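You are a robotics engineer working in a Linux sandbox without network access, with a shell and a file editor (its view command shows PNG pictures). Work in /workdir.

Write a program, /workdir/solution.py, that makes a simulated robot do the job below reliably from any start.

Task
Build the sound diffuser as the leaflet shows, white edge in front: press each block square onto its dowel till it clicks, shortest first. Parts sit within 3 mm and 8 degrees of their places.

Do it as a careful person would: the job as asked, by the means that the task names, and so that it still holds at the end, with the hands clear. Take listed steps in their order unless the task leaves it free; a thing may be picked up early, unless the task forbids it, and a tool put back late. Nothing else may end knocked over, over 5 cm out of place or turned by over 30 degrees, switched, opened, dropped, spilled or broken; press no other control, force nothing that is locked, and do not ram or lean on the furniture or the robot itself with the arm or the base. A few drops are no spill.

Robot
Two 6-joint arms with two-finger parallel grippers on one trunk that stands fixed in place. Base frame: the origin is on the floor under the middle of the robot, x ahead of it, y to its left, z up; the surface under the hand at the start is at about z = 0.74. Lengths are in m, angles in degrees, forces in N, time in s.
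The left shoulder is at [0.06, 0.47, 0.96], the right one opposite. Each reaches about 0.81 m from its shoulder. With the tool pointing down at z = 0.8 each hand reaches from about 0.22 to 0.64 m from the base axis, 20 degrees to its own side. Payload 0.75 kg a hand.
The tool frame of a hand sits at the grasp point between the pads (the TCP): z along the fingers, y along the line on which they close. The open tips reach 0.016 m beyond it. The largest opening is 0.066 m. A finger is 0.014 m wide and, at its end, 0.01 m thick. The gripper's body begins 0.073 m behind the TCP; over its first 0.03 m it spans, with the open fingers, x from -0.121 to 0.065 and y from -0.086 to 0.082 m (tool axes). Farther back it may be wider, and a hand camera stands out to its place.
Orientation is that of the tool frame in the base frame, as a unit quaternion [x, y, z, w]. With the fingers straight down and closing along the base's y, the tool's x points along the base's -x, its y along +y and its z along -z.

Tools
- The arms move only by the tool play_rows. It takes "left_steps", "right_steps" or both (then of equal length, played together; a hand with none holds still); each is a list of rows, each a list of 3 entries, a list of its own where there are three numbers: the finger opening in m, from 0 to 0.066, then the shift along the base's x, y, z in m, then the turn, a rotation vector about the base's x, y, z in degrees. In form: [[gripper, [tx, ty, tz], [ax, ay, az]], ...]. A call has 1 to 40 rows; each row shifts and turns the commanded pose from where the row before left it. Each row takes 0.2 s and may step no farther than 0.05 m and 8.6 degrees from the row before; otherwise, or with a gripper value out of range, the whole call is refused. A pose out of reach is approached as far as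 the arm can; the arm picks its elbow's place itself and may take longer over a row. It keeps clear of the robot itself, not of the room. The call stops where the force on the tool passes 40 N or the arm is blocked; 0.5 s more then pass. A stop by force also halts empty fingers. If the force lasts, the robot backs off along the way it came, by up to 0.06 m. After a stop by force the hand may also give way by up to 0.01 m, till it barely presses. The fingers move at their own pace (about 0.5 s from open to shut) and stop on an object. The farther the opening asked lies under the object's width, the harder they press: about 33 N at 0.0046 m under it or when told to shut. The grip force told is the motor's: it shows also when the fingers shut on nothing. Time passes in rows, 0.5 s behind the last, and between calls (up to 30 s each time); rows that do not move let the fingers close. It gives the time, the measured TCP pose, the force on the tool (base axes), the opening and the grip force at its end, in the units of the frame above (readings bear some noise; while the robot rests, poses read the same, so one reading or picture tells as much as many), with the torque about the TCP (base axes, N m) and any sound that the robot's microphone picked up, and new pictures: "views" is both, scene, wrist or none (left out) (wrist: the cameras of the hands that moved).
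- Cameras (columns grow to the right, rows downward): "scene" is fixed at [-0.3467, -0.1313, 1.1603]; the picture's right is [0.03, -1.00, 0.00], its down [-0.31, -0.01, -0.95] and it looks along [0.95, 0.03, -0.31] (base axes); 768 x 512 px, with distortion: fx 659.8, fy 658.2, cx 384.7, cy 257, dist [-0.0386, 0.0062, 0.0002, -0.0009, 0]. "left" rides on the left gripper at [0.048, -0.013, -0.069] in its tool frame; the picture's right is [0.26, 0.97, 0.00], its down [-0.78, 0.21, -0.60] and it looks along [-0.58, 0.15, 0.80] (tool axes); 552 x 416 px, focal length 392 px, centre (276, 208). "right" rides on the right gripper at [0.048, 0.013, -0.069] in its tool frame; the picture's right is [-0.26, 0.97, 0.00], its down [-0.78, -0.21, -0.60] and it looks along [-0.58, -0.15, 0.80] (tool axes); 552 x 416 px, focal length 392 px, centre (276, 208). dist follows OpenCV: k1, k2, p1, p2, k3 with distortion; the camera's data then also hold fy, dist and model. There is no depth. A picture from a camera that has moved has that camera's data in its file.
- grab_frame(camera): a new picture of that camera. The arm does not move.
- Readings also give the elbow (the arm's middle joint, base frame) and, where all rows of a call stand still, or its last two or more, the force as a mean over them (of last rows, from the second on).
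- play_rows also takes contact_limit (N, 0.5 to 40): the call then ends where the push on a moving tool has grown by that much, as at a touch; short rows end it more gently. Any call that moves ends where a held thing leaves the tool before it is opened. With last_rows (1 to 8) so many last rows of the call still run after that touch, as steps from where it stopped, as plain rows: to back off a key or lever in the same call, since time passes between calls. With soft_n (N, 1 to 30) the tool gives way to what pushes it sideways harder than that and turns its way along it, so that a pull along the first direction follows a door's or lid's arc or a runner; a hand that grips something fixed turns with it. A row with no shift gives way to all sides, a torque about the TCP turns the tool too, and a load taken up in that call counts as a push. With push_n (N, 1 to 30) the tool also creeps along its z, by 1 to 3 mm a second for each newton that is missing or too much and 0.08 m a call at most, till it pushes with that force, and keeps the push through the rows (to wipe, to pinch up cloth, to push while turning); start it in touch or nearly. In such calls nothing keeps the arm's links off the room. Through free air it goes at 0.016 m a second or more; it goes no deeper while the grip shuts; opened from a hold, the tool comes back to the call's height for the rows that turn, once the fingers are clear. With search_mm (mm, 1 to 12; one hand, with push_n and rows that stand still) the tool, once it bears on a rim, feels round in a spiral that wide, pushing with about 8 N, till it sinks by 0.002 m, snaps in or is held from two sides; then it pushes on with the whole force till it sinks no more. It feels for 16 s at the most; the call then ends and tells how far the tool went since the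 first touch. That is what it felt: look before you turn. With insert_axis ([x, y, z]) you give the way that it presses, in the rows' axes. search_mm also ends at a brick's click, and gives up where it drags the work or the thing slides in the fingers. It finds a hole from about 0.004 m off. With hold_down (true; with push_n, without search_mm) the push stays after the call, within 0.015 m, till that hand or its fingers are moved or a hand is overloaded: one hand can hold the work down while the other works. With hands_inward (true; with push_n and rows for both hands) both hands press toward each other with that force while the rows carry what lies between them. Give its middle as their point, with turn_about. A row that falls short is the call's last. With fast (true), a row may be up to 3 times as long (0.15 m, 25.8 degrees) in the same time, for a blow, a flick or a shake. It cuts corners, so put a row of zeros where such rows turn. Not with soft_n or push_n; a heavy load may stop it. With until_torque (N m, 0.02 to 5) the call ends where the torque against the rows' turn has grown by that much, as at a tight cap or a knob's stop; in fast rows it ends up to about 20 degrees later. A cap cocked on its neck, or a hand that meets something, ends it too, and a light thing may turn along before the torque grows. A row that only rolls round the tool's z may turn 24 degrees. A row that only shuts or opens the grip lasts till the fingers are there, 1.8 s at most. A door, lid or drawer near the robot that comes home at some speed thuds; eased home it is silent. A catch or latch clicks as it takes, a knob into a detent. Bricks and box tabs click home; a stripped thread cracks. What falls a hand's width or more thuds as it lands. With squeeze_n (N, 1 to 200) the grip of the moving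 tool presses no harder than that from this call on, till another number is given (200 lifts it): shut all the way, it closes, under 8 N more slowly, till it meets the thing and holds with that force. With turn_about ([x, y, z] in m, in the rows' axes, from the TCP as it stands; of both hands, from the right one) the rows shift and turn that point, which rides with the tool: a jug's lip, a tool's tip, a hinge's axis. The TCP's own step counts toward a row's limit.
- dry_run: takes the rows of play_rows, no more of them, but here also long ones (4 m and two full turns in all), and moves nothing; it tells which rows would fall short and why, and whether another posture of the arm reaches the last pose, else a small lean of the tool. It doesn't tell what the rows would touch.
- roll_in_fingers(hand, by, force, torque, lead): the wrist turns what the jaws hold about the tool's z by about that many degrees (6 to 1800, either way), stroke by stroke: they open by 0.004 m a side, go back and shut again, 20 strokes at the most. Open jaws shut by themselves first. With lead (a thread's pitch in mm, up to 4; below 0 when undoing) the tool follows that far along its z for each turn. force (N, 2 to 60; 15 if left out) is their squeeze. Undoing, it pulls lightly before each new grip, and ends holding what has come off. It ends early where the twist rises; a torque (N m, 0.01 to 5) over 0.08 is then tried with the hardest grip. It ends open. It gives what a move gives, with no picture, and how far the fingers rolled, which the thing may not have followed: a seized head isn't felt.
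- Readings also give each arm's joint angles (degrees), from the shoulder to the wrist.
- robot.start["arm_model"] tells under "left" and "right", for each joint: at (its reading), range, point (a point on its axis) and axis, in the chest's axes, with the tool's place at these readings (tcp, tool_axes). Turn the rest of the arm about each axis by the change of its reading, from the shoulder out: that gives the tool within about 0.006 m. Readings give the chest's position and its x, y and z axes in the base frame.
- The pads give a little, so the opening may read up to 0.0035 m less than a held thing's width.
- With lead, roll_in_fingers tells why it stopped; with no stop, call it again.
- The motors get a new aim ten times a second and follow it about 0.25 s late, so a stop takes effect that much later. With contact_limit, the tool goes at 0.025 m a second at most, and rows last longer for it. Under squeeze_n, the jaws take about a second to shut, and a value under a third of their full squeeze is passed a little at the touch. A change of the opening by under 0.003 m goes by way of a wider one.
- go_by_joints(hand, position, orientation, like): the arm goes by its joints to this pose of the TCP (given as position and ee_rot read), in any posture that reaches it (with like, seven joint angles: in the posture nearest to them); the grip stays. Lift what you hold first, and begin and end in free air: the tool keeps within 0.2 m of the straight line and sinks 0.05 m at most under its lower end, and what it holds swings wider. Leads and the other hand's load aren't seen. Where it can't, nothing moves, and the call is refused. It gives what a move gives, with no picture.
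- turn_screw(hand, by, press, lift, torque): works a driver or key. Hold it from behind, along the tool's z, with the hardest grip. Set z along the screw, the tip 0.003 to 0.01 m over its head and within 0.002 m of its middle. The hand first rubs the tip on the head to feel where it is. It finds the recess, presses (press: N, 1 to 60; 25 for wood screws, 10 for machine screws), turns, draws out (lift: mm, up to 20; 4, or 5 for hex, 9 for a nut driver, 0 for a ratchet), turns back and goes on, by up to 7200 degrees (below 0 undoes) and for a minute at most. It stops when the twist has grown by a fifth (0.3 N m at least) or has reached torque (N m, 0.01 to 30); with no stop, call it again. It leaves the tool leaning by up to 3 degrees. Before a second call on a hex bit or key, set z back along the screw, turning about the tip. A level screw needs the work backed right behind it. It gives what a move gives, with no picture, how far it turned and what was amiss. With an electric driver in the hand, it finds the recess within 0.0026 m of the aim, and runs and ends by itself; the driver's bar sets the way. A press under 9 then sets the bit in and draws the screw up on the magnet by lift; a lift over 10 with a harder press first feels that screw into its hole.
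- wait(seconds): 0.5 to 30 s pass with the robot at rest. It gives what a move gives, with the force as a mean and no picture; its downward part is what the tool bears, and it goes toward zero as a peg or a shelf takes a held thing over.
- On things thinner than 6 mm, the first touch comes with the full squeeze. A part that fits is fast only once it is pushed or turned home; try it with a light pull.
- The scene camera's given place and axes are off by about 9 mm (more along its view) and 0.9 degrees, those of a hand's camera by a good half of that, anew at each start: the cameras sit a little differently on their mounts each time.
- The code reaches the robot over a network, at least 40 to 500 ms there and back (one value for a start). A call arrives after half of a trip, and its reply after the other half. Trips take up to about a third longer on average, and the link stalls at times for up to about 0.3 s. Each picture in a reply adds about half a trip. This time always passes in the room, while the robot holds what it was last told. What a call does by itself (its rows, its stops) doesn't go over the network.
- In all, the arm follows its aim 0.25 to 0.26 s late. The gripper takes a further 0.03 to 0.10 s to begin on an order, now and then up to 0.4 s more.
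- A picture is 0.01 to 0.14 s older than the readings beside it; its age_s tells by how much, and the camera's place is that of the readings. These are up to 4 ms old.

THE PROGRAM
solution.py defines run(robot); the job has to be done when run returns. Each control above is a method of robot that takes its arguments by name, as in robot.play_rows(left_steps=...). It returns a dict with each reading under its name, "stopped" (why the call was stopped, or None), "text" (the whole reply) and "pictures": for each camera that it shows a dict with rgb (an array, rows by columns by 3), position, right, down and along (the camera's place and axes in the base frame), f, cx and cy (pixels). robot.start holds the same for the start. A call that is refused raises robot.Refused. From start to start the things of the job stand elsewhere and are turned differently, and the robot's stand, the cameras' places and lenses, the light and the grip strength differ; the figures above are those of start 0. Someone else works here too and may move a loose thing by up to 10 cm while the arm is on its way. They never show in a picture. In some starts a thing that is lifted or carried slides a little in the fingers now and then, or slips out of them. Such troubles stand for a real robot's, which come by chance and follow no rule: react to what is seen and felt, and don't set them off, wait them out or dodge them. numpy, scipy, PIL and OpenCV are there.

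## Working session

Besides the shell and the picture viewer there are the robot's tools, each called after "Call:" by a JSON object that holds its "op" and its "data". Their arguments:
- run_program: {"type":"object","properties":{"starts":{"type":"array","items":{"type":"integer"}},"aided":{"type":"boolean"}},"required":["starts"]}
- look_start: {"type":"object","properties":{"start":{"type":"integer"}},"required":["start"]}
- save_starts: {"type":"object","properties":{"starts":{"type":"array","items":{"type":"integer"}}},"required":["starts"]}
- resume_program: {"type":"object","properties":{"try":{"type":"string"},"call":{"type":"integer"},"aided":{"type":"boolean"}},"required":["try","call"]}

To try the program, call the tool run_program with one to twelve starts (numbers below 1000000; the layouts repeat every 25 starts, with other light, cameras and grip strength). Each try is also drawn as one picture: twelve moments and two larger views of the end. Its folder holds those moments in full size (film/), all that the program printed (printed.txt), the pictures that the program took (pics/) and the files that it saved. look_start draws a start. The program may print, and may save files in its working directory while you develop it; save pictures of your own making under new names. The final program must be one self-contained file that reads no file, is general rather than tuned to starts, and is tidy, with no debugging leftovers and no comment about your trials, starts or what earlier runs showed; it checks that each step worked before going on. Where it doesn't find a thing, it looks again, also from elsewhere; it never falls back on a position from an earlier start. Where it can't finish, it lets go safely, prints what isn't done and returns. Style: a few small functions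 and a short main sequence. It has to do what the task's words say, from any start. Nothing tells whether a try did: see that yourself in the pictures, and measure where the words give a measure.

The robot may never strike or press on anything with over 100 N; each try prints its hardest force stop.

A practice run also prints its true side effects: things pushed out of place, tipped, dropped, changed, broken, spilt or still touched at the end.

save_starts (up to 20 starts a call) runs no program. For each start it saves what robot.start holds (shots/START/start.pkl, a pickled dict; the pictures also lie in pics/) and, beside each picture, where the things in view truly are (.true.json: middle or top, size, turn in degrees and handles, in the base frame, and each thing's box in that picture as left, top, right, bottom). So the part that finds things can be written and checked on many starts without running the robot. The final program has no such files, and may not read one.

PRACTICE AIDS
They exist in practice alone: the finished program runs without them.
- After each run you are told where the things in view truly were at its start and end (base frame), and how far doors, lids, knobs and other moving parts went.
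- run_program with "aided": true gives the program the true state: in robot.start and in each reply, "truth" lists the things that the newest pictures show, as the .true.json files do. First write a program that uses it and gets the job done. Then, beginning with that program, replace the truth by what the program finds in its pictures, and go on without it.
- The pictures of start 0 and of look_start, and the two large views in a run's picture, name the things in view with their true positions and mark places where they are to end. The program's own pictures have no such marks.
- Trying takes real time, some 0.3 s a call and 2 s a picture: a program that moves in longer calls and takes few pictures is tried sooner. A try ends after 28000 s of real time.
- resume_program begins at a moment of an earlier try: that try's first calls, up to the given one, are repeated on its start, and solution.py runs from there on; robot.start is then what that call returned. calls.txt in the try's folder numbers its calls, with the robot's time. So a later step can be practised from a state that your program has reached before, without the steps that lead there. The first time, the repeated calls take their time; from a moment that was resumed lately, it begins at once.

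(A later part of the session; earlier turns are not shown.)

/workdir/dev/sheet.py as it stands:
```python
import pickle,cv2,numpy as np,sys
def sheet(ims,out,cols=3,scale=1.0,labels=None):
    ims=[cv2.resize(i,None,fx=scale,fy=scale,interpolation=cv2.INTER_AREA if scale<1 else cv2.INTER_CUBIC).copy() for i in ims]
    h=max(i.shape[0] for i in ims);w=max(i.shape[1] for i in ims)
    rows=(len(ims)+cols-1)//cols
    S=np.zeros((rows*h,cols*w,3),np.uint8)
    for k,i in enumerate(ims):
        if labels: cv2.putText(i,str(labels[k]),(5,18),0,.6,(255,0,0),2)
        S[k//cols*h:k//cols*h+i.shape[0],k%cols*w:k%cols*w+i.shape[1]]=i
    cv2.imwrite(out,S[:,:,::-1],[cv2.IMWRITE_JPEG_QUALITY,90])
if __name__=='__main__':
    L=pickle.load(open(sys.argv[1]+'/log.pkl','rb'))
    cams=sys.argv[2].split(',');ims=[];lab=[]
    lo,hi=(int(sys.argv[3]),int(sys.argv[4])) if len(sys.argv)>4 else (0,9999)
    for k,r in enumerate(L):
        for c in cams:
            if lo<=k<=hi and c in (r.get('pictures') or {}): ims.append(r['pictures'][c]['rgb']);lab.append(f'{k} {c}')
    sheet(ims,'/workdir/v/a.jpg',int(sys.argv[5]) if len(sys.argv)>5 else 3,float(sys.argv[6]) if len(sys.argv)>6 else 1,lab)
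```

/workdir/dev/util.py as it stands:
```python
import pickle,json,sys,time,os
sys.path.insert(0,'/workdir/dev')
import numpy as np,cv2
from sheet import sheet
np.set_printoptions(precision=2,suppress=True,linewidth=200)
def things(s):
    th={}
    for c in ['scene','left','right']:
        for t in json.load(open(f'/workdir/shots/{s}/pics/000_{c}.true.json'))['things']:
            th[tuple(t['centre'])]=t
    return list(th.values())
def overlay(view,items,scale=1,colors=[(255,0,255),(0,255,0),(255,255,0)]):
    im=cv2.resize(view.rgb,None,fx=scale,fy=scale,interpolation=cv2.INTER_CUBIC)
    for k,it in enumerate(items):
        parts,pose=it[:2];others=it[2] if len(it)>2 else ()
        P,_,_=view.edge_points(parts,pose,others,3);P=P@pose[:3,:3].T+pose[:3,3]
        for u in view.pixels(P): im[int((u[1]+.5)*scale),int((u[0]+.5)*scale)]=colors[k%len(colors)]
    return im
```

```bash
cd /workdir; cat src/e_plan.py src/f_work.py
```

```text
# Planning

LEANS = rad(np.arange(0, 61, 4))
DEPTH = 0.018  # of the fingertips below a block's top


def fingertips(height, lean, middle):
    """The hand's pose with its tips at a height, and its fingers crossing the z axis so far above that."""
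    rise = 0.0175 * np.cos(lean) + 0.007 * np.sin(lean)
    return hand_pose(((middle - rise) * np.tan(lean), 0, height + rise), 0, lean)


def grasp(kind, lean):
    """The hand's pose in the frame of a block that it holds."""
    return fingertips(HEIGHT[kind] - DEPTH, lean, DEPTH / 2)


def effort(arm, ground, hand, lift, opening):
    """How awkward it is to bring the hand down to a pose from that far above; endless where it can't be done."""
    if not arm.reaches(hand) or not arm.reaches(raised(hand, lift)) or arm.has_given_up(hand):
        return np.inf
    points = apply(hand, hand_points(opening))
    if ground.headroom(points, 0.002) < 0.003:
        return np.inf
    return 0.3 * abs(arm.roll(hand)) + np.clip(1 - ground.headroom(points, 0.008) / 0.006, 0, 1)


def lean_effort(lean):
    return ((lean - rad(15)) / rad(20)) ** 2


def ways_to_take(arm, bench, block):
    """For each lean: the least effort of taking a block, and the block's pose as the hand then faces it."""
    ground = bench.ground(block)
    return [min(((effort(arm, ground, pose @ grasp(block.kind, lean), 0.045, GAPE), pose)
                 for pose in quarters(block.pose)), key=lambda way: way[0]) for lean in LEANS]


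def neighbours(bench, cell):
    """The built cells round a cell, each as the way to it in the base's frame and its height."""
    return [(np.array([other[1] - cell[1], cell[0] - other[0], 0]), HEIGHT[PLAN[other]]) for other in bench.built
            if max(abs(other[0] - cell[0]), abs(other[1] - cell[1])) == 1]


def entry_height(bench, cell):
    return max([DOWEL] + [height for _, height in neighbours(bench, cell)]) + CLEARANCE + 0.004


def ways_to_build(arm, bench, cell):
    """For each lean: the least effort of building a cell, and its seat in the base's frame as the hand faces it."""
    ground, lift = bench.ground(), entry_height(bench, cell)
    return [min(((effort(arm, ground, bench.base @ pose @ grasp(PLAN[cell], lean), lift, AJAR), pose)
                 for pose in quarters(seat(cell))), key=lambda way: way[0]) for lean in LEANS]


def totals(*ways):
    return lean_effort(LEANS) + np.sum([[cost for cost, _ in way] for way in ways], 0)


def plan_direct(bench, cell, building):
    """The builder's best way: its effort, the block, the lean's index and the block's pose."""
    plans = [(np.inf, None, None, None)]
    for block in bench.standing(PLAN[cell]):
        taking = ways_to_take(bench.arms[0], bench, block)
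        costs = totals(taking, building) + norm(block.pose[:3, 3] - bench.arms[0].shoulder)
        plans.append((costs.min(), block, costs.argmin(), taking[costs.argmin()][1]))
    return min(plans, key=lambda plan: plan[0])


def has_room(ground, block):
    corners = block.corners()
    return ground.headroom((corners + corners[:, None]).reshape(-1, 3) / 2 + (0, 0, 0.001), MARGIN + 0.006) > 0


def free_spots(bench):
    ground, marks = bench.ground(), np.linspace(-0.1, 0.1, 7)
    spots = [bench.tray @ level(x, y, TRAY_TOP - TABLE) for x in marks for y in marks]
    return [spot for spot in spots if has_room(ground, Block("short", spot))]


def edge_risk(bench, pose):
    """A block that is let go near the tray's edge may tip over it."""
    return 0.6 * (abs(apply(inv(bench.tray), pose[:3, 3])[:2]) > TRAY_HALF - SIDE).sum()


def plan_move(bench, blocks, onward):
    """The best way for an arm to stand one of these like blocks on a free spot, given each spot's onward effort."""
    plans = [(np.inf, None)]
    spots = [(spot, onward(spot) + edge_risk(bench, spot)) for spot in free_spots(bench)]
    for arm in bench.arms:
        takings = [(block, ways_to_take(arm, bench, block)) for block in blocks]
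        takings = [(block, taking) for block, taking in takings if totals(taking).min() < np.inf]
        for spot, further in sorted(spots, key=lambda spot: spot[1]):
            if takings and further < min(plan[0] for plan in plans):
                putting = ways_to_take(arm, bench, Block(blocks[0].kind, spot))
                for block, taking in takings:
                    costs = totals(taking, putting)
                    best = costs.argmin()
                    move = arm, block, taking[best][1], grasp(block.kind, LEANS[best]), putting[best][1]
                    plans.append((further + costs[best] / 2, move))
    return min(plans, key=lambda plan: plan[0])


def plan_relay(bench, kind, building):
    """The best move that brings a block of this kind to where the builder can take it."""
    def onward(spot):
        return totals(ways_to_take(bench.arms[0], bench, Block(kind, spot)), building).min()

    return plan_move(bench, bench.standing(kind), onward)


def distance_from(wanted, pose):
    """How far a pose is from the nearest wanted one. Distance along a lying block counts less: the hand leans there."""
    return min([norm(apply(inv(other), pose[:3, 3]) * (1, 1, 0.4)) for other in wanted if other is not pose], default=1)


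def plan_clearing(bench, block, wanted):
    """A move that takes a block farther away from the wanted poses."""
    def crowding(spot):
        distance = distance_from(wanted, spot)
        return 0.3 / distance if distance > distance_from(wanted, block.pose) + 0.02 else np.inf

    return plan_move(bench, [block], crowding)[1]


def plan_righting(bench, block):
    """A move that stands a lying block on its hole, or else one that lays it where and how that can be done."""
    posture, ground = lying(block.kind), bench.ground(block)
    holds = [(arm, inv(posture) @ level(along, 0, 0, turn) @ fingertips(SIDE - DEPTH, lean, DEPTH / 2))
             for arm, along, turn, lean in product(bench.arms, {0, min(0.025 - HEIGHT[block.kind] / 2, 0)},
                                                   (0, np.pi), rad([-42, -36, -30, 10, 25, 48, 54, 60]))]

    def efforts(pose):
        return np.array([effort(arm, ground, pose @ hand, 0.045, GAPE) for arm, hand in holds])

    turns = [level(0, 0, 0, turn) for turn in rad(np.arange(0, 360, 30))]
    goals = [spot @ turn for spot in free_spots(bench) for turn in turns]
    taking = efforts(block.pose)
    standing = np.reshape([efforts(goal) + edge_risk(bench, goal) for goal in goals], (-1, len(holds)))
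    costs = taking + standing
    if goals and costs.min() == np.inf:
        goals = [goal @ posture for goal in goals if has_room(ground, Block(block.kind, goal @ posture))]
        laying = np.reshape([efforts(goal) + edge_risk(bench, goal) for goal in goals], (-1, len(holds)))
        costs = taking + laying + (laying + standing.min(0)).min(1, keepdims=True)
    if costs.min(initial=np.inf) < np.inf:
        goal, hold = np.unravel_index(costs.argmin(), costs.shape)
        return holds[hold][0], block, block.pose, holds[hold][1], goals[goal]


def plan_return(arm, bench):
    """Where to put the held block back: where it came from, or on a free spot near by."""
    ground = bench.ground()
    if has_room(ground, Block(arm.load, raised(bench.vacated, 0.015))):
        return bench.vacated
    return min([pose for spot in free_spots(bench) for pose in quarters(spot)] + [bench.vacated], key=lambda spot: (
        effort(arm, ground, spot @ inv(arm.held), 0.045, GAPE) + 10 * (spot is bench.vacated)))


def plan_tamping(arm, bench, top):
    """The least effort of pressing on a block's top with shut fingers: the spot pressed, and the hand's pose to it."""
    ground, plans = bench.ground(), []
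    for x, y, turn, lean in product((0, -0.011, 0.011), (0, -0.011, 0.011), rad(np.arange(0, 360, 45)), LEANS[::2]):
        spot, hand = top @ level(x, y, 0, turn), fingertips(0, lean, 0.007 * np.sin(lean))
        cost = effort(arm, ground, raised(spot @ hand, 0.006), 0.03, 0)
        plans.append((cost + 0.2 * lean_effort(lean) + 20 * np.hypot(x, y), spot, hand))
    return min(plans, key=lambda plan: plan[0])


def plan_drawing(arm, bench):
    """The least effort of gripping a free dowel near the white edge, and the hand's pose for it."""
    ground, plans = bench.ground(), [(np.inf, None)]
    for cell, lean in product({(3, 2), (3, 1), (2, 2)} - bench.built, LEANS):
        hand = bench.base @ quarters(seat(cell))[1] @ fingertips(0.004, lean, 0.005)
        cost = effort(arm, ground, raised(hand, 0.004), 0.03, NARROW)
        plans.append((cost + lean_effort(lean) + 3 * (cell != (3, 2)), hand))
    return min(plans, key=lambda plan: plan[0])


def remoteness(bench, cell):
    return norm(((bench.base @ seat(cell))[:3, 3] - bench.arms[0].shoulder)[:2])


def farthest_cell(bench):
    return max(set(PLAN) - bench.built, key=lambda cell: remoteness(bench, cell))


def overreach(bench):
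    """How far the base's open cells lie beyond the builder's easy reach."""
    return remoteness(bench, farthest_cell(bench)) - 0.7


def next_cell(bench):
    """Shortest first, and of those the farthest, so that the hand doesn't lean over what is built."""
    return min(set(PLAN) - bench.built, key=lambda cell: (HEIGHT[PLAN[cell]], -remoteness(bench, cell)))
# Working

STEP = 0.006
AIMS = np.vstack([np.zeros((4, 3)), ring(0.0012, 0)[[0, 6, 12, 2, 8, 14, 4, 10]]])
PATIENCE = 7  # mishaps in a row


def close_on(arm, goal, width):
    """Comes down to a pose and grips a thing of that width."""
    for height in (DEPTH + 0.006, DEPTH / 2, 0):
        arm.follow([raised(goal, height)], pace=0.01)
        arm.expect_free()
    offset = untwist(inv(goal) @ arm.tool()) * (1, 0, 1, 0, 1, 0)
    if norm(offset[:3]) > 0.012:
        raise Mishap(f"the {arm.side} arm fell short")
    arm.set_grip(0)
    if abs(arm.reading("gripper_width") - width + 0.001) > 0.004:
        raise Mishap("the fingers missed")
    return offset


def pick(arm, bench, block, pose, hand):
    """Takes a block, with the hand placed like that to the given one of its poses."""
    block.pose = pose
    with arm.trying(pose @ hand):
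        sight_block(arm, bench, block, block.pose @ hand)
        arm.grip = GAPE
        arm.travel(raised(block.pose @ hand, DEPTH + CLEARANCE), bench.ground())
        offset = close_on(arm, block.pose @ hand, SIDE)
    arm.load, arm.held = block.kind, inv(hand @ twist(offset))
    bench.blocks.remove(block)
    bench.vacated, bench.alarmed = block.pose, False


def hover(arm, bench, goal, height):
    """Brings the held block over its goal, however it has come to sit in the fingers."""
    arm.travel(raised(goal, height) @ inv(arm.held), bench.ground(), views="wrist")
    planned = arm.held
    sight_load(arm, bench)
    if norm(gap(arm.held, planned)[:3]) > 0.004:
        arm.follow([raised(goal, height + lift) @ inv(arm.held) for lift in (0.01, 0)], pace=0.01, rest=1)


def lower(arm, goal, ledges, firm):
    """Lowers what is held by steps till it clicks or bears on something.

    Each ledge is a height at which it may catch, and how far aside to aim in order to pass it.
    """
    waits, since = Counter(), len(arm.sounds)
    outward = level(0, 0, 0, arm.azimuth(arm.tool()))[:3, :3]
    while True:
        block, height = arm.tool() @ arm.held, arm.height_over(goal)
        ledge = max((top for top in ledges if top < height + 0.001), default=-1)
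        limit = firm if height < 0.006 else 0.0045 if height < ledge + 0.0015 else 0.012
        if arm.ahead > limit or height < -0.015 or arm.clicked(since):
            return
        way = gap(level(*ledges.get(ledge, (0, 0, 0))) @ raised(goal, height), block)
        forth, sideways, _ = way[:3] @ outward
        step = STEP
        if height < ledge + 0.008 and abs(sideways) > 0.0013 and waits[ledge] < 3:
            waits[ledge], step, forth = waits[ledge] + 1, 0, 0
        way = np.r_[outward @ (0.55 * forth, 0.85 * sideways, -step), 0.5 * way[3:] * (step > 0)]
        arm.push(moved(block, way) @ inv(arm.held))


def back_off(arm, goal):
    arm.follow([raised(goal, arm.height_over(goal) + 0.011) @ inv(arm.held)], pace=0.008)


def release(arm, opening=AJAR + 0.006):
    """Opens the fingers under a light push, which keeps the block down, and draws them up."""
    arm.ease(0.005)
    arm.load = None
    arm.set_grip(opening)
    arm.follow([raised(arm.tool(), DEPTH + 0.015)], pace=0.012)
    arm.grip = OPEN


def put_down(arm, bench, spot):
    try:
        hover(arm, bench, spot, CLEARANCE)
        lower(arm, spot, {}, 0.004)
        if arm.height_over(spot) > 0.012:
            raise Mishap("the spot is taken")
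    except Mishap:
        bench.blocks.append(Block("long", spot))
        raise
    bench.blocks.append(Block(arm.load, level(*gap(arm.tool() @ arm.held, spot)[:2], 0) @ spot))
    release(arm)


def try_pressing(arm, bench, goal, ledges):
    """Lowers the held block once. Tells whether it has clicked home, and else lifts it a little."""
    since = len(arm.sounds)
    lower(arm, goal, ledges, 0.02)
    if arm.height_over(goal) > 0.003 or not arm.clicked(since):
        sight_load(arm, bench, 0.0025)
    height = arm.height_over(goal)
    if not arm.clicked(since):
        check_base(arm, bench)
        if height < -0.012:
            raise Mishap("the block has met no dowel")
        if 0.001 < height < DOWEL - 0.0008:  # feeling round from higher up would knock the neighbours loose
            arm.ease(0)
            arm.play([np.zeros(6)] * 6, push_n=14, search_mm=1.5, insert_axis=[0, 0, -1])
    if arm.clicked(since) and arm.height_over(goal) < 0.006:
        return True
    back_off(arm, goal)
    if height < 0.002:  # it was down, so that any pop was its own
        del arm.sounds[since:]
    return False


def press_home(arm, bench, cell, facing):
    """Presses the held block onto its dowel till it clicks. Where it keeps catching, the aim is varied."""
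    goal, ledges = bench.base @ facing, {}
    for way, top in neighbours(bench, cell):
        ledges[top] = ledges.get(top, 0) - 0.001 * bench.base[:3, :3] @ way / norm(way) ** 3
    short_of_it = level(0, 0, 0, arm.azimuth(goal @ inv(arm.held)))[:3, 0] * -0.0007
    hover(arm, bench, goal, entry_height(bench, cell))
    check_base(arm, bench)
    for aside in AIMS:
        if try_pressing(arm, bench, goal, ledges | {DOWEL: short_of_it + aside}):
            return bench.built.add(cell)
    raise Mishap(f"a {PLAN[cell]} block doesn't click")


def mend(arm, bench):
    """Presses on the built blocks, the nearest to the pop first, till what came loose has clicked again."""
    suspects = sorted(bench.built, key=lambda cell: norm(((bench.base @ seat(cell))[:3, 3] - arm.popped_at)[:2]))
    sight_base(arm, bench, suspects[0], rad(15))
    for cell in suspects:
        if bench.unfastened() > bench.unmended:
            cost, spot, hand = plan_tamping(arm, bench, bench.base @ raised(seat(cell), HEIGHT[PLAN[cell]]))
            if cost < np.inf:
                arm.grip, arm.held = 0, inv(hand)
                arm.travel(raised(spot, CLEARANCE) @ hand, bench.ground())
                lower(arm, spot, {}, 0.008)
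                back_off(arm, spot)
    arm.grip, bench.unmended = OPEN, bench.unfastened()


def move_block(bench, arm, block, pose, hand, spot):
    pick(arm, bench, block, pose, hand)
    with arm.trying(spot @ hand):
        put_down(arm, bench, spot)


def make_room(bench, wanted, reach):
    """Stands up a wanted block that lies, or takes away the nearest block within reach of the wanted poses.

    Where neither can be done, the base is to be drawn nearer.
    """
    def distance(block):
        fallen = block.lies() and any(block.pose is pose for pose in wanted)
        return 0 if fallen else distance_from(wanted, block.pose)

    for block in sorted([block for block in bench.blocks if distance(block) < reach], key=distance):
        if block.lies():
            find_hole(bench, block)
        move = plan_righting(bench, block) if block.lies() else plan_clearing(bench, block, wanted)
        if move:
            return move_block(bench, *move)
    bench.allowance = 0.01
    raise Mishap(f"no {PLAN[next_cell(bench)]} block can be brought to its dowel")


def draw_base(arm, bench, excess):
    """Slides the base nearer by a free dowel, so that its far corner comes within reach."""
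    if sight_base(arm, bench, (3, 2), rad(20)):
        return
    cost, hand = plan_drawing(arm, bench)
    before, room = bench.base, apply(inv(bench.tray), bench.base[:3, 3])[1] + TRAY_HALF
    if cost < np.inf and room > 0.01:
        arm.grip = NARROW
        arm.travel(raised(hand, DEPTH + CLEARANCE), bench.ground())
        close_on(arm, hand, 0.008)
        way = -bench.tray[:3, 1] * min(max(min(excess, bench.leeway), excess - 0.035, 0.01), room)
        bench.base = level(*way) @ bench.base
        arm.follow([level(*share * way) @ hand for share in np.linspace(0.2, 1, 5)], pace=0.006)
        release(arm, NARROW)
        sight_base(arm, bench, (3, 2), rad(20))
        bench.leeway -= norm(gap(bench.base, before)[:3])
        if totals(ways_to_build(arm, bench, farthest_cell(bench))).min() == np.inf:
            return
    bench.allowance = max(bench.allowance, overreach(bench) + 0.015)


def build_next(bench):
    """Builds the next cell, or does what has to come first: draws the base near, makes room or passes a block over."""
    arm, cell = bench.arms[0], next_cell(bench)
    if overreach(bench) > bench.allowance:
        return draw_base(arm, bench, overreach(bench))
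    kind, building = PLAN[cell], ways_to_build(arm, bench, cell)
    if totals(building).min() == np.inf:
        return make_room(bench, [bench.base @ seat(cell)], 0.1)
    cost, block, lean, pose = plan_direct(bench, cell, building)
    if cost > totals(building).min() + 3:
        relay_cost, relay = plan_relay(bench, kind, building)
        if relay_cost + 3.5 < cost:
            return move_block(bench, *relay)
    if block is None:
        return make_room(bench, [other.pose for other in bench.blocks if other.kind == kind], 0.18)
    facing = building[lean][1]
    if not sight_base(arm, bench, cell, LEANS[lean], facing):
        pick(arm, bench, block, pose, grasp(kind, LEANS[lean]))
        press_home(arm, bench, cell, facing)
        release(arm)


def set_up(bench):
    """Finds and measures whatever isn't known."""
    if bench.base is None:
        find_base(bench)
    builder, helper = bench.arms
    if not builder.calibrated:
        bearing = heading(bench.base) + np.pi / 2
        bench.base = calibrate(builder, bench, base_parts(bench.built), bench.base, bearing, 0.2)
        bench.leaflet = placed(LEAFLET_SLOPE, bench.base)
    elif not bench.surveyed:
        sight_base(builder, bench, (2, 1), 0)
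    if not bench.surveyed:
        survey(bench)
    if not helper.calibrated:
        blocks, bearing = placed(bench.loose(), inv(bench.tray)), bearing_to(helper, bench.tray[:3, 3])
        helper.displace(gap(bench.tray, calibrate(helper, bench, blocks, bench.tray, bearing, 0.001))[:3] * (1, 1, 0))


def let_go(bench):
    """Stands a held block on a free spot, and draws the hands up and open."""
    for arm in bench.arms:
        if arm not in bench.parked:
            if arm.load:
                arm.follow([raised(arm.tool(), 0.02)], pace=0.008)
                put_down(arm, bench, plan_return(arm, bench))
            arm.set_grip(min(arm.reading("gripper_width") + 0.012, OPEN))
            arm.follow([raised(arm.tool(), 0.05)], pace=0.012)
            arm.grip = OPEN


def work_on(bench, afresh):
    """Builds all that is left, and looks the work over. After a mishap it begins by letting go and looking anew."""
    if afresh:
        let_go(bench)
        bench.surveyed = False
    for _ in range(5 * len(PLAN)):
        set_up(bench)
        if bench.unfastened() > bench.unmended:
            mend(bench.arms[0], bench)
        if bench.built == set(PLAN):
            return sight_base(bench.arms[0], bench, (2, 1), 0)
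        build_next(bench)
    raise Mishap("the work doesn't get on")


def succeeds(step, *arguments):
    try:
        step(*arguments)
    except Mishap as mishap:
        print("Trouble:", mishap)
        return False
    return True


def report(bench):
    for row, column in sorted(set(PLAN) - bench.built):
        print(f"Not done: the {PLAN[row, column]} block in row {row + 1} from the back, column {column + 1}.")
    if bench.unfastened() > 0:
        print(f"Not done: {bench.unfastened()} of the blocks came loose and didn't click again.")
    print(f"{len(bench.built)} of {len(PLAN)} blocks are pressed on.")


def run(robot):
    bench, mishaps = Bench(robot), Counter()
    while not succeeds(work_on, bench, bool(mishaps)):
        mishaps[len(bench.built)] += 1
        if mishaps[len(bench.built)] > PATIENCE:
            succeeds(let_go, bench)
            break
    for arm in bench.arms:
        succeeds(bench.park, arm)
    report(bench)
```

```bash
cd /workdir; grep -n "no short\|missed\|draw" runs/029_start133/log.txt | cut -c1-200; cat runs/029_start133/printed.txt | cut -c1-200 | head -30; grep -n "bearings" runs/029_start69/log.txt | cut -c1-200
```

```text
44:[20 t=165]  draw_base 
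102:[60 t=255]    MISHAP no short block can be brought to its dowel
113:[66 t=291]  draw_base 
119:[76 t=316]      MISHAP the fingers missed
131:[81 t=346]  draw_base 
155:[96 t=386]    MISHAP no short block can be brought to its dowel
166:[101 t=420]  draw_base 
189:[116 t=456]    MISHAP no short block can be brought to its dowel
200:[121 t=483]  draw_base 
Trouble: no short block can be brought to its dowel
Trouble: the fingers missed
Trouble: no short block can be brought to its dowel
Trouble: no short block can be brought to its dowel
15 of 15 blocks are pressed on.
19:[7 t=40]    MISHAP the right camera doesn't find its bearings
```

```bash
cd /workdir; sed -n 40,240p runs/029_start133/log.txt | cut -c1-190 | grep -v "picture"; echo; sed -n 1,45p runs/029_start69/log.txt | cut -c1-200
```

```text
[20 t=165]     -> fit q 0.63 n 1369 (478.9 128.0 740.2 y-43.6 t0.4)
[20 t=165]    residuals [0.7 0.4 0.4 0.6 0.9 0.8]
[20 t=165]   -> (479.5 127.4 739.4 y-43.5 t0.0) errors [ 0.8  0.3 -0.4 -3.5 -0.9  1.1]
[20 t=165]  draw_base 
[20 t=165]    sight_base 
[23 t=179]       -> fit q 0.81 n 748 (628.8 -70.8 739.8 y-32.3 t0.1)
[23 t=179]     -> (628.8 -70.8 739.8 y-32.3 t0.1)
[27 t=186]    close_on 
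[32 t=195]    release 
[34 t=198]    sight_base 
[36 t=202]       -> fit q 0.69 n 773 (601.7 -97.3 739.9 y-40.6 t0.0)
[36 t=202]     -> (601.7 -97.3 739.9 y-40.6 t0.0)
[36 t=202]  make_room 
[36 t=202]    plan_clearing 
[36 t=202]    plan_clearing 
[36 t=202]    plan_clearing 
[36 t=202]    plan_clearing 
[36 t=202]    plan_clearing 
[36 t=202]    plan_clearing 
[36 t=202]    plan_clearing 
[36 t=202]    plan_clearing 
[36 t=202]    plan_clearing 
[36 t=202]    move_block 
[36 t=202]      pick left tall (462.4 177.8 749.0 y47.0 t0.0) lean 28 roll 93
[36 t=202]        sight_block 
[40 t=221]         -> (464.5 178.7 748.8 y46.9 t0.0)
[42 t=225]        close_on 
[46 t=231]      put_down (605.0 133.0 749.0 y-43.5 t0.0)
[47 t=236]        est [-1.3 -2.1 94.1] [-2.2  2.2  0.3] F [ 1.1 -0.4  2. ]
[48 t=238]        est [-0.7  0.9 79. ] [-0.5  0.2  0.1] F [13.3  4.5 -0.7]
[49 t=239]        est [-0.6 -0.7 65.6] [ 0.1 -0.2 -0.1] F [1.1 0.5 2.2]
[50 t=240]        est [ 0.  -0.1 47.1] [ 0.3  0.1 -0.4] F [0.5 0.9 1.8]
[51 t=242]        est [-1.6 -0.7 26.7] [ 0.1  0.  -0.5] F [-3.3 -0.7  1. ]
[51 t=242]        sight_load 
[51 t=242]           -> fit q 0.88 n 168 (603.4 133.3 775.6 y-43.3 t0.4)
[51 t=242]         -> held changed [ 0.2 -0.1 -0.2] [-0.2 -0.4  0.6]
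[51 t=242]        lower 
[52 t=244]          est [-1.1 -1.3 22.4] [-0.2 -0.3  0.4] F [-9.1 -2.2  0.6]
[53 t=245]          est [-0.4 -0.7 16.2] [-0.3 -0.2  0.5] F [-8.8 -2.3  1.1]
[54 t=246]          est [ 0.7 -0.6 12. ] [-0.2 -0.2  0.2] F [-4.8 -2.2  1.1]
[55 t=248]          est [0.5 0.6 5.1] [-0.2 -0.2  0.1] F [ 0.8 -0.2  1.6]
[56 t=249]          est [ 0.   1.4 -0.9] [ 0.1 -0.2 -0. ] F [1.3 0.2 1.9]
[57 t=250]          est [ 1.6  1.3 -0.8] [ 0.1 -0.6 -0.1] F [-2.3 -0.8  7. ]
[57 t=250]        release 
[60 t=255]  make_room 
[60 t=255]    plan_clearing 
[60 t=255]    plan_clearing 
[60 t=255]    plan_clearing 
[60 t=255]    plan_clearing 
[60 t=255]    plan_clearing 
[60 t=255]    plan_clearing 
[60 t=255]    plan_clearing 
[60 t=255]    plan_clearing 
[60 t=255]    plan_clearing 
[60 t=255]    plan_clearing 
[60 t=255]    plan_clearing 
[60 t=255]    MISHAP no short block can be brought to its dowel
[60 t=255]  let_go 
[62 t=260]  sight_base 
[64 t=270]     -> fit q 0.75 n 865 (601.4 -97.2 739.1 y-40.6 t0.4)
[64 t=270]   -> (601.4 -97.2 739.1 y-40.6 t0.4)
[64 t=270]  survey 
[66 t=291]   -> missing {} tray (463.6 129.3 740.0 y-43.5 t0.0)
        short(367 79 749) long(462 279 749) short(418 32 749) short(467 -15 749) short(318 126 749) low(365 176 749) tall(413 227 749) low(465 82 749) tall(512 132 749) long(511 231 749) low
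[66 t=291]  draw_base 
[66 t=291]    sight_base 
[68 t=304]       -> fit q 0.78 n 785 (601.7 -96.9 739.8 y-40.8 t0.1)
[68 t=304]     -> (601.7 -96.9 739.8 y-40.8 t0.1)
[72 t=311]    close_on 
[76 t=316]      MISHAP the fingers missed
[76 t=316]  let_go 
[78 t=320]  sight_base 
[79 t=324]     -> fit q 0.06 n 793 (606.0 -101.7 740.3 y-40.2 t0.1)
[79 t=324]     -> fit q 0.79 n 736 (652.1 -47.7 738.6 y-36.0 t0.4)
[79 t=324]   -> (652.1 -47.7 738.6 y-36.0 t0.4)
[79 t=324]  survey 
[81 t=346]   -> missing {} tray (463.6 129.3 740.0 y-43.5 t0.0)
        short(367 78 749) short(467 -16 749) short(318 125 749) short(417 31 749) low(365 175 749) long(461 278 749) tall(413 226 749) low(465 81 749) tall(512 131 749) long(511 230 749) low
[81 t=346]  draw_base 
[81 t=346]    sight_base 
[83 t=360]       -> fit q 0.80 n 776 (651.1 -48.5 739.7 y-35.9 t0.0)
[83 t=360]     -> (651.1 -48.5 739.7 y-35.9 t0.0)
[87 t=367]    close_on 
[92 t=378]    release 
[94 t=381]    sight_base 
[96 t=386]       -> fit q 0.30 n 789 (607.3 -95.2 740.4 y-43.2 t0.9)
[96 t=386]       -> fit q 0.81 n 805 (609.2 -95.0 739.9 y-45.3 t0.1)
[96 t=386]     -> (609.2 -95.0 739.9 y-45.3 t0.1)
[96 t=386]  make_room 
[96 t=386]    plan_clearing 
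[96 t=386]    plan_clearing 
[96 t=386]    plan_clearing 
[96 t=386]    plan_clearing 
[96 t=386]    plan_clearing 
[96 t=386]    plan_clearing 
[96 t=386]    plan_clearing 
[96 t=386]    plan_clearing 
[96 t=386]    plan_clearing 
[96 t=386]    plan_clearing 
[96 t=386]    plan_clearing 
[96 t=386]    MISHAP no short block can be brought to its dowel
[96 t=386]  let_go 
[98 t=395]  sight_base 
[99 t=398]     -> fit q 0.81 n 698 (608.9 -94.6 739.8 y-45.3 t0.2)
[99 t=398]   -> (608.9 -94.6 739.8 y-45.3 t0.2)
[99 t=398]  survey 
[101 t=420]   -> missing {} tray (463.6 129.3 740.0 y-43.5 t0.0)
        short(368 78 749) short(418 31 749) short(467 -16 749) low(366 175 749) tall(413 226 749) short(318 125 749) low(466 81 749) long(462 278 749) tall(513 131 749) long(512 230 749) low
[101 t=420]  draw_base 
[101 t=420]    sight_base 
[103 t=434]       -> fit q 0.81 n 775 (609.1 -94.6 739.5 y-45.3 t0.0)
[103 t=434]     -> (609.1 -94.6 739.5 y-45.3 t0.0)
[107 t=440]    close_on 
[112 t=448]    release 
[114 t=452]    sight_base 
[116 t=456]       -> fit q 0.79 n 759 (603.3 -99.9 739.7 y-47.1 t0.1)
[116 t=456]     -> (603.3 -99.9 739.7 y-47.1 t0.1)
[116 t=456]  make_room 
[116 t=456]    plan_clearing 
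[116 t=456]    plan_clearing 
[116 t=456]    plan_clearing 
[116 t=456]    plan_clearing 
[116 t=456]    plan_clearing 
[116 t=456]    plan_clearing 
[116 t=456]    plan_clearing 
[116 t=456]    plan_clearing 
[116 t=456]    plan_clearing 
[116 t=456]    plan_clearing 
[116 t=456]    plan_clearing 
[116 t=456]    MISHAP no short block can be brought to its dowel
[116 t=456]  let_go 
[118 t=463]  sight_base 
[119 t=465]     -> fit q 0.84 n 636 (602.4 -100.0 740.0 y-47.0 t0.1)
[119 t=465]   -> (602.4 -100.0 740.0 y-47.0 t0.1)
[119 t=465]  survey 
[121 t=483]   -> missing {} tray (463.6 129.3 740.0 y-43.5 t0.0)
        short(368 78 749) short(467 -16 749) short(417 31 749) short(318 125 749) tall(413 226 749) low(365 176 749) low(465 82 749) tall(512 131 749) long(461 278 749) long(511 230 749) low
[121 t=483]  draw_base 
[121 t=483]    sight_base 
[123 t=497]       -> fit q 0.80 n 766 (602.8 -100.1 739.6 y-47.1 t0.1)
[123 t=497]     -> (602.8 -100.1 739.6 y-47.1 t0.1)
[127 t=504]    close_on 
[132 t=512]    release 
[134 t=516]    sight_base 
[136 t=520]       -> fit q 0.80 n 754 (595.9 -105.8 739.7 y-48.9 t0.1)
[136 t=520]     -> (595.9 -105.8 739.7 y-48.9 t0.1)
[136 t=520]  sight_base 
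[138 t=526]     -> fit q 0.93 n 526 (596.4 -105.5 739.7 y-49.0 t0.1)
[138 t=526]   -> (596.4 -105.5 739.7 y-49.0 t0.1)
[138 t=526]  pick right short (367.5 78.5 749.0 y46.6 t0.0) lean 40 roll -18
[138 t=526]    sight_block 
[143 t=541]     -> (368.8 78.4 747.7 y46.5 t0.0)
[148 t=550]    close_on 
[152 t=556]  press_home (0, 2) short
[153 t=561]    est [-1.4  3.2 75.3] [ 0.7  0.7 -0.1] F [ 0.6 -0.2  1.6]
[154 t=562]    est [-0.4  2.4 68. ] [0.1 0.1 0.3] F [1.3 1.3 1.3]
[155 t=563]    est [-0.1  1.5 51.5] [0.  0.1 0.4] F [0.7 0.7 1.6]
[156 t=565]    est [-1.  -1.1 35.5] [-0.2 -0.  -0. ] F [ 1.1 -0.7  1.5]
[156 t=565]    sight_load 
[156 t=565]       -> fit q 0.88 n 245 (654.9 -82.4 803.0 y41.3 t0.4)
[156 t=565]     -> held changed [ 0.2  0.1 -0.3] [-0.1  0.3  0.3]
[156 t=565]    lower 
[157 t=568]      est [-0.9 -1.  28.7] [-0.1  0.2 -0.1] F [-0.5  0.3  1.9]
[158 t=569]      est [-1.4 -1.1 22.4] [-0.1  0.4 -0.1] F [-0.9  0.4  1.1]
[159 t=570]      est [ 0.1 -1.3 17.9] [-0.  -0.2 -0.3] F [ 1.3 -0.6  1.5]
[160 t=572]      est [-0.7 -1.  12.7] [ 0.1 -0.3 -0.5] F [1.  0.5 2.2]
[161 t=573]      est [-0.6 -0.3  8.1] [-0.  -0.3 -0.2] F [-8.   1.4  2. ]
[162 t=574]      est [-0.2 -0.4  1.5] [ 0.  -0.4 -0.1] F [-7.6  2.1  1.6]
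[163 t=575]      HEARD snap STOPPED None
[163 t=575]      est [ 0.8 -0.1  0. ] [0.2 0.  0.2] F [-15.7   2.1   6.3]
[163 t=575]  release 

[0 t=0]  find_base 
[0 t=0]    picture 1 right
[0 t=0]     -> fit q 0.92 n 437 (586.1 -223.7 731.7 y-49.4 t2.9)
[0 t=0]  calibrate right
[2 t=13]    picture 2 right
[2 t=13]     -> fit q 0.52 n 701 (587.3 -201.5 742.2 y-49.2 t4.3)
[3 t=18]    picture 3 right
[3 t=18]     -> fit q 0.62 n 613 (550.8 -198.9 732.5 y-46.3 t3.8)
[4 t=25]    picture 4 right
[4 t=25]     -> fit q 0.93 n 599 (577.2 -196.6 734.6 y-47.0 t5.5)
[5 t=30]    picture 5 right
[5 t=30]     -> fit q 0.80 n 628 (595.4 -204.3 739.9 y-50.8 t2.4)
[6 t=35]    picture 6 right
[6 t=35]     -> fit q 0.84 n 641 (591.2 -199.5 735.8 y-48.9 t1.3)
[6 t=35]    residuals [6.9 2.1 1.2 1.4 1.8]
[7 t=40]    picture 7 right
[7 t=40]     -> fit q 0.89 n 538 (598.3 -196.3 738.4 y-47.9 t0.7)
[7 t=40]    residuals [7.4 2.9 1.  0.9 1.4 1.2]
[7 t=40]    MISHAP the right camera doesn't find its bearings
[7 t=40]  let_go 
[9 t=45]  find_base 
[10 t=46]    picture 8 right
[10 t=46]     -> fit q 0.35 n 537 (712.8 -54.1 738.2 y-39.4 t6.1)
[10 t=46]     -> fit q 0.30 n 453 (728.1 -78.4 734.8 y39.8 t4.3)
[11 t=54]    picture 9 left
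[11 t=54]     -> fit q 0.39 n 253 (608.4 474.5 750.6 y-41.5 t10.5)
[11 t=54]     -> fit q 0.40 n 214 (613.0 484.2 743.5 y46.7 t4.9)
[12 t=65]    picture 10 right
[12 t=65]     -> fit q 0.80 n 651 (582.7 -212.9 736.2 y-49.4 t3.1)
[12 t=65]  calibrate right
[13 t=72]    picture 11 right
[13 t=72]     -> fit q 0.91 n 656 (583.5 -204.6 734.9 y-49.1 t3.0)
[14 t=78]    picture 12 right
[14 t=78]     -> fit q 0.86 n 626 (599.2 -194.7 739.8 y-49.1 t0.3)
[15 t=84]    picture 13 right
[15 t=84]     -> fit q 0.90 n 527 (601.4 -193.2 739.2 y-48.6 t0.5)
[16 t=88]    picture 14 right
[16 t=88]     -> fit q 0.85 n 580 (601.3 -194.1 740.5 y-48.5 t0.5)
[17 t=93]    picture 15 right
[17 t=93]     -> fit q 0.83 n 660 (599.8 -193.1 741.0 y-48.1 t0.3)
[17 t=93]    residuals [0.5 0.4 1.  0.7 0.5]
[18 t=98]    picture 16 right
[18 t=98]     -> fit q 0.89 n 562 (599.1 -193.7 740.3 y-47.6 t0.3)
[18 t=98]    residuals [0.4 0.6 1.1 0.7 0.6 0.6]
[18 t=98]   -> (599.7 -193.0 740.4 y-47.7 t0.0) errors [ 0.   0.4 -1.   0.6 -2.3 -1.6]
```

```bash
cd /workdir; cat src/z_debug.py; cat dev/views.py; cat dev/judge.py; cat dev/build.py
```

```text
# ---- debugging footer (never in the final file)
import pickle as _pk, time as _tm, traceback as _tb, sys as _sys
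np.set_printoptions(precision=1, suppress=True, linewidth=200)
_L = dict(calls=[], events=[], stack=[], n=0, t=0, truth=[], pics=0, bench=None)
_out = open("log.txt", "w", buffering=1)
def _say(*a):
    print(f"[{len(_L['calls'])} t={_L['t']:.0f}]", "  " * len(_L["stack"]), *a, file=_out)
def _P(p): return f"({p[0,3]*1000:.1f} {p[1,3]*1000:.1f} {p[2,3]*1000:.1f} y{np.degrees(heading(p)):.1f} t{np.degrees(np.arccos(min(1,p[2,2]))):.1f})"
def _true(name, near=None):
    T = [t for t in _L["truth"] if name in t["name"]]
    if near is not None: T.sort(key=lambda t: norm(np.array(t["centre"]) - near))
    return T[0] if T else None
_play = Arm.play
def _logged(self, steps, **o):
    r0 = self.reply
    try:
        _play(self, steps, **o)
    finally:
        r = self.reply
        if r is not r0:
            _L["t"] = r["t"]; _L["truth"] = r.get("truth") or _L["truth"]
            if isinstance(_L["truth"], dict): _L["truth"] = _L["truth"]["things"]
            _L["calls"].append(dict(side=self.side, stack=list(_L["stack"]), tool=self.tool(), held=self.held, load=self.load, angles=self.angles, errors=self.errors, rows=len(steps), steps=np.array(steps), lag=self.lag, o=o, truth=r.get("truth"),
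                                    force=self.reading("ft_force"), torque=self.reading("torque"), width=self.reading("gripper_width"), heard=r.get("heard"), t=r["t"], text=r["text"] if "search_mm" in o or r["stopped"] else None))
            if r.get("heard") or r["stopped"]: _say("HEARD", r.get("heard"), "STOPPED", r["stopped"])
            if "search_mm" in o: _say("SEARCH", [l for l in r["text"].splitlines() if not l.startswith(("left_", "right_", "chest", "truth", "t:"))][:4])
            if _L["stack"] and _L["stack"][-1] in ("lower", "back_off") and "mend" in _L["stack"]:
                _say(f"tip {(self.tool() @ self.held)[:3, 3] * 1000} F {np.array(self.reading('ft_force'))}")
            if self.load and _L["stack"] and _L["stack"][-1] in ("lower", "press_home", "put_down", "back_off") and _L.get("goal") is not None:
                blk = self.tool() @ self.held; e = untwist(inv(_L["goal"]) @ blk); s = ""
                mid = apply(blk, (0, 0, HEIGHT[self.load] / 2)); t = _true(self.load + " block", mid); b = _true("base")
                if t: s += f" true-est {(np.array(t['centre']) - mid) @ _L['goal'][:3,:3] * 1000} tilt {t['tilt']}"
                if t and b and _L.get("facing") is not None:
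                    g = level(*b["centre"][:2], TABLE, rad(b["yaw"])) @ _L["facing"]
                    s += f" TRUE mid {apply(inv(g), t['centre']) * 1000 - (0, 0, HEIGHT[self.load] * 500)} yaw {np.degrees(wrapped(rad(t['yaw']) - heading(g), np.pi/2)):.0f}"
                _say(f"est {e[:3]*1000} {np.degrees(e[3:])} F {np.array(self.reading('ft_force')) @ _L['goal'][:3,:3]}{s}")
Arm.play = _logged
_view = Arm.view
def _viewed(self):
    v = _view(self); _L["view"] = v; _L["pics"] += 1; b = _L["bench"]
    cv2.imwrite(f"v{_L['pics']:03d}.png", v.rgb[:, :, ::-1])
    _L["events"].append(dict(n=_L["pics"], call=len(_L["calls"]), side=self.side, stack=list(_L["stack"]), pose=v.pose, tool=self.tool(), angles=self.angles, shift=self.shift, leaflet=b.leaflet and b.leaflet[0][1], mount=self.mount, errors=self.errors, f=v.f, centre=v.centre, width=self.reading("gripper_width"), load=self.load, held=self.held, truth=_L["truth"],
                             base=b.base, built=set(b.built), tray=b.tray, blocks=[(k.kind, k.pose) for k in b.blocks]))
    _say("picture", _L["pics"], self.side)
    return v
Arm.view = _viewed
_binit = Bench.__init__
def _bi(self, robot): _L["bench"] = self; _binit(self, robot)
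Bench.__init__ = _bi
def _wrap(name, before=None, after=None, quiet=False):
    f = globals().get(name)
    if f is None: return
    def g(*a, **k):
        if not quiet: _say(name, before(*a, **k) if before else "")
        _L["stack"].append(name)
        try: r = f(*a, **k)
        except Mishap as m:
            if not getattr(m, "told", 0): _say("MISHAP", m); m.told = 1
            raise
        finally: _L["stack"].pop()
        if after:
            s = after(r, *a, **k)
            if s: _say(" ->", s)
        return r
    globals()[name] = g
def _terr(name, p, h):
    mid = apply(p, (0, 0, h)); t = _true(name, mid)
    return f" true-est {(np.array(t['centre']) - mid) * 1000} yaw {np.degrees(wrapped(rad(t['yaw']) - heading(p), np.pi/2)):.1f} tilt {t['tilt']}" if t else ""
def _fitted(r, *a, **k):
    if _L["stack"] and _L["stack"][-1] in ("calibrate", "sight_base", "sight_load", "find_tray", "find_base", "inspect"): return f"fit q {r.quality:.2f} n {r.count} {_P(r.pose)}"
_wrap("fit", after=_fitted, quiet=True); _wrap("locate", after=_fitted, quiet=True)
_wrap("find_base")
_wrap("calibrate", lambda arm, *a: arm.side, lambda r, arm, *a: f"{_P(r)} errors {np.degrees(arm.errors[:6])}{_terr('base', r, .021) if arm.side == 'right' else ''}")
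_wrap("survey", after=lambda r, b, *a: f"missing {dict(b.missing())} tray {None if b.tray is None else _P(b.tray)}\n" + "        " + " ".join(k.kind + "(%.0f %.0f %.0f)" % tuple(k.footprint()[:3, 3] * 1000) + ("" if is_level(k.pose) else "TILT%.0f" % np.degrees(np.arccos(k.pose[2, 2]))) for k in b.blocks))
_cal = Arm.calibrate
def _calibrated(self, sightings, target, swing):
    r = _cal(self, sightings, target, swing)
    if len(sightings) > 4: _say("residuals", np.array([norm(gap(self.tool(at) @ seen.pose, r)[:3]) for at, seen in sightings]) * 1000)
    return r
Arm.calibrate = _calibrated
_wrap("sight_base", after=lambda r, arm, b, *a: _P(b.base) + _terr("base", b.base, .021))
_wrap("sight_block", after=lambda r, arm, b, k, *a: _P(k.pose) + _terr(k.kind + " block", k.pose, HEIGHT[k.kind] / 2))
def _sl(arm, *a): _L["held0"] = arm.held; return ""
_wrap("sight_load", _sl, lambda r, arm, *a: (lambda e: f"held changed {e[:3]*1000} {np.degrees(e[3:])}")(untwist(inv(_L["held0"]) @ arm.held)))
_wrap("pick", lambda arm, b, k, pose, hand, *a: f"{arm.side} {k.kind} {_P(pose)} lean {-np.degrees(np.arcsin((pose @ hand)[2, 0])):.0f} roll {np.degrees(arm.roll(pose @ hand)):.0f}")
def _ph(arm, b, cell, facing, *a): _L["goal"], _L["facing"] = b.base @ facing, facing; return f"{cell} {PLAN[cell]}"
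_wrap("press_home", _ph)
def _pd(arm, b, spot, *a): _L["goal"], _L["facing"] = spot, None; return _P(spot)
_wrap("put_down", _pd)
for _n in ("lower", "release", "close_on", "move_block", "let_go", "mend", "back_off", "draw_base", "make_room", "find_hole", "plan_clearing"): _wrap(_n)
_wrap("plan_righting", after=lambda r, *a: "none" if r is None else f"{r[0].side} goal {_P(r[4])} lean {-np.degrees(np.arcsin((r[4] @ r[3])[2, 0])):.0f} roll {np.degrees(r[0].roll(r[4] @ r[3])):.0f}")
_wrap("shows_hole", after=lambda r, v, end: f"{r} " + str([np.median(v.colours(apply(end, ring(q, 0))), 0) for q in (0.001, 0.002, 0.003, 0.008)]))
_run = run
def run(robot):
    try: _run(robot)
    except BaseException: _tb.print_exc(file=_out); print(_tb.format_exc()[-600:])
    finally:
        _say("END cpu", round(_tm.process_time()))
        _pk.dump(dict(calls=_L["calls"], events=_L["events"]), open("log.pkl", "wb"))
from lib import *
# python dev/views.py run n n n ... : pictures with the model of that moment
ims=[]
for run,e in events(sys.argv[1]):
    if str(e['n']) in sys.argv[2:]:
        v=event_view(run,e);items=[([(BLOCK[k],HERE)],p) for k,p in e['blocks']]
        im=overlay(v,items,colors=[(255,0,255)]);cv2.putText(im,str(e['n']),(5,20),0,.7,(0,255,0),2);ims.append(im)
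while len(ims)%3 and len(ims)>3: ims.append(ims[0]*0)
cv2.imwrite('/workdir/v/a.jpg',np.vstack([np.hstack(ims[i:i+3]) for i in range(0,len(ims),3)])[:,:,::-1])
# python dev/judge.py : reads the tool's "truly, at the end" lines from stdin and checks the cells
import sys,re,numpy as np
PLAN=[l.split() for l in "tall low short low|short tall long tall|long - low long|low short tall short".split('|')]
Z={'short':.7805,'low':.793,'tall':.8055,'long':.818}
def judge(line):
    T=[(n.strip(),np.array(eval(c)),float(y)) for n,c,y in re.findall(r'([a-z ]+) middle (\[[^\]]*\]), turned (-?[\d.]+)',line)]
    b=[t for t in T if 'base' in t[0]][0];a=np.radians(b[2]);R=np.array([[np.cos(a),np.sin(a)],[-np.sin(a),np.cos(a)]]);ok=set();bad=[]
    for n,c,y in T:
        if 'block' in n:
            k=n.split()[0];p=R@(c-b[1])[:2];col,row=int(round(p[0]/.04+1.5)),int(round(1.5-p[1]/.04))
            off=np.hypot(p[0]-(col-1.5)*.04,p[1]-(1.5-row)*.04);dy=(y-b[2]+45)%90-45
            if 0<=col<4 and 0<=row<4 and PLAN[row][col]==k and off<.003 and abs(c[2]-Z[k])<.0006 and abs(dy)<=8: ok.add((row,col))
            else: bad.append((k,row,col,round(off,4),c[2],dy))
    return len(ok),bad
if __name__=='__main__':
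    for l in sys.stdin:
        if 'middle' in l: print(judge(l))
import sys,glob
src='\n\n'.join(open(f).read() for f in sorted(glob.glob('/workdir/src/[a-y]_*.py')))
if 'final' not in sys.argv:
    src+='\n\n'+open('/workdir/src/z_debug.py').read()
    for a in sys.argv[1:]: src+='\n\n'+open(a).read()
compile(src,'solution.py','exec')
open('/workdir/solution.py','w').write(src);print(len(src.splitlines()),'lines')
```

```bash
cd /workdir; ls shots | head -50 | tr '\n' ' '; ls shots/3 shots/3/pics; python - <<'E'
import json,glob
f=glob.glob('/workdir/shots/3/pics/*scene*.true.json')[0]
d=json.load(open(f))
T=d['things'] if isinstance(d,dict) else d
print(type(d), list(d.keys()) if isinstance(d,dict) else '')
for t in T[:40]:
    if 'block' not in t['name']: print(t)
print([t for t in T if 'block' in t['name']][0])
E
cat dev/t_lay.py | head -30
```

```text
0 1 10 11 12 13 14 15 16 17 18 19 2 20 21 22 23 24 25 26 27 28 29 3 30 31 32 33 34 35 36 37 38 39 4 5 6 7 8 9 shots/3:
pics
start.pkl

shots/3/pics:
000_left.json
000_left.png
000_left.true.json
000_right.json
000_right.png
000_right.true.json
000_scene.json
000_scene.png
000_scene.true.json
<class 'dict'> ['time_s', 'things']
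{'name': 'diffuser base', 'centre': [0.588, -0.136, 0.761], 'size': [0.18, 0.18, 0.042], 'yaw': -51.0, 'tilt': 0, 'foot_top_z': [0.74, 0.782], 'box': [365, 265, 523, 422]}
{'name': 'low block', 'centre': [0.35, 0.149, 0.774], 'size': [0.038, 0.038, 0.05], 'yaw': -46.0, 'tilt': 0, 'foot_top_z': [0.749, 0.799], 'box': [249, 193, 284, 232]}
from lib import *
for s in range(25):
    base,bl=truth(s)
    T=things(s)
    mids=np.array([p[:2,3] for k,p in bl])
    # tray axes from short->long
    sh=np.mean([p[:2,3] for k,p in bl if k=='short'],0);ta=np.mean([p[:2,3] for k,p in bl if k=='tall'],0)
    ay=(ta-sh)/norm(ta-sh);yaw=np.arctan2(ay[1],ay[0])-np.pi/2
    c=sh+ay*.1035
    tray=level(*c,TABLE,yaw);b=inv(tray)@base
    print(s,len(bl),'tray',c*1000,round(np.degrees(yaw)),'base',base[:2,3]*1000,'in tray',b[:2,3]*1000,round(np.degrees(heading(b))),set(t['name'] for t in T if 'block' not in t['name']))
```

```bash
cd /workdir/dev; sed -n 1,40p lib.py | cut -c1-200; cat t_ortho.py | head -30
```

```text
import sys,glob,pickle,json,time,os
sys.path.insert(0,'/workdir/dev')
from sheet import sheet
def source(): return '\n\n'.join(open(f).read() for f in sorted(glob.glob('/workdir/src/[a-y]_*.py')))
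exec(compile(source(),'all_src','exec'))
np.set_printoptions(precision=2,suppress=True,linewidth=200)
def things(s):
    th={}
    for c in ['scene','left','right']:
        for t in json.load(open(f'/workdir/shots/{s}/pics/000_{c}.true.json'))['things']: th[tuple(t['centre'])]=t
    return list(th.values())
def truth(s):
    T=things(s);b=[t for t in T if 'base' in t['name']][0]
    return level(*b['centre'][:2],TABLE,rad(b['yaw'])),[(t['name'].split()[0],level(*t['centre'][:2],TRAY_TOP,rad(t['yaw']))) for t in T if t['name'].split()[0] in HEIGHT]
class Rb:
    def __init__(s,n): s.start=pickle.load(open(f'/workdir/shots/{n}/start.pkl','rb'))
def overlay(view,items,scale=1,colors=[(255,0,255),(0,255,0),(255,255,0)]):
    im=cv2.resize(view.rgb,None,fx=scale,fy=scale,interpolation=cv2.INTER_CUBIC)
    for k,it in enumerate(items):
        parts,pose=it[:2];others=it[2] if len(it)>2 else ()
        P=apply(pose,view.edge_points(parts,pose,3)[0]);P=P[view.shows(P,others)]
        for u in view.pixels(P): im[int((u[1]+.5)*scale),int((u[0]+.5)*scale)]=colors[k%len(colors)]
    return im
def event_view(run,e):
    v=View(dict(f=e['f'],cx=e['centre'][0]+.5,cy=e['centre'][1]+.5,rgb=cv2.imread(f"{run}/v{e['n']:03d}.png")[:,:,::-1]),e['pose']);v.mask_fingers(e['tool'],e['width']);return v
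def events(pattern):
    for run in sorted(glob.glob(f'/workdir/runs/{pattern}')):
        if os.path.exists(run+'/log.pkl'):
            for e in pickle.load(open(run+'/log.pkl','rb'))['events']: yield run,e
import sys;sys.path.insert(0,'dev')
from util import *
from core1 import *
ims=[]
for s in range(25):
    T=things(s);b=[t for t in T if 'base' in t['name']][0]
    tl=[t for t in T if 'tall' in t['name']];lo=[t for t in T if 'low' in t['name']]
    c=np.mean([t['centre'] for t in tl+lo],0);d=np.mean([t['centre'] for t in tl],0)-np.mean([t['centre'] for t in lo],0);yaw=np.arctan2(d[1],d[0])-np.pi/2
    F=level(c[0],c[1],.74,rad(-45))
    S=pickle.load(open(f'shots/{s}/start.pkl','rb'));v=View(S['pictures']['scene'])
    B=level(*b['centre'][:2],.74,rad(b['yaw']))
    xs,ys=np.meshgrid(np.arange(-.25,.55,.0022),np.arange(.25,-.35,-.0022))
    px=np.float32(v.pixels(apply(F,np.stack([xs,ys,0*xs],-1))))
    im=cv2.remap(v.rgb,px,None,cv2.INTER_LINEAR)
    P=apply(inv(F)@B,[(-.09,-.09,0),(.09,-.09,0),(.09,.09,0),(-.09,.09,0)])
    cv2.polylines(im,[np.int32(np.c_[(P[:,0]+.25)/.0022,(.25-P[:,1])/.0022])],True,(0,255,0),1)
    for y in(-.2,): cv2.line(im,(0,int((.25-y)/.0022)),(400,int((.25-y)/.0022)),(255,255,0),1)
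    ims.append(im)
sheet(ims,'v/a.jpg',5,1,list(map(str,range(25))))
```

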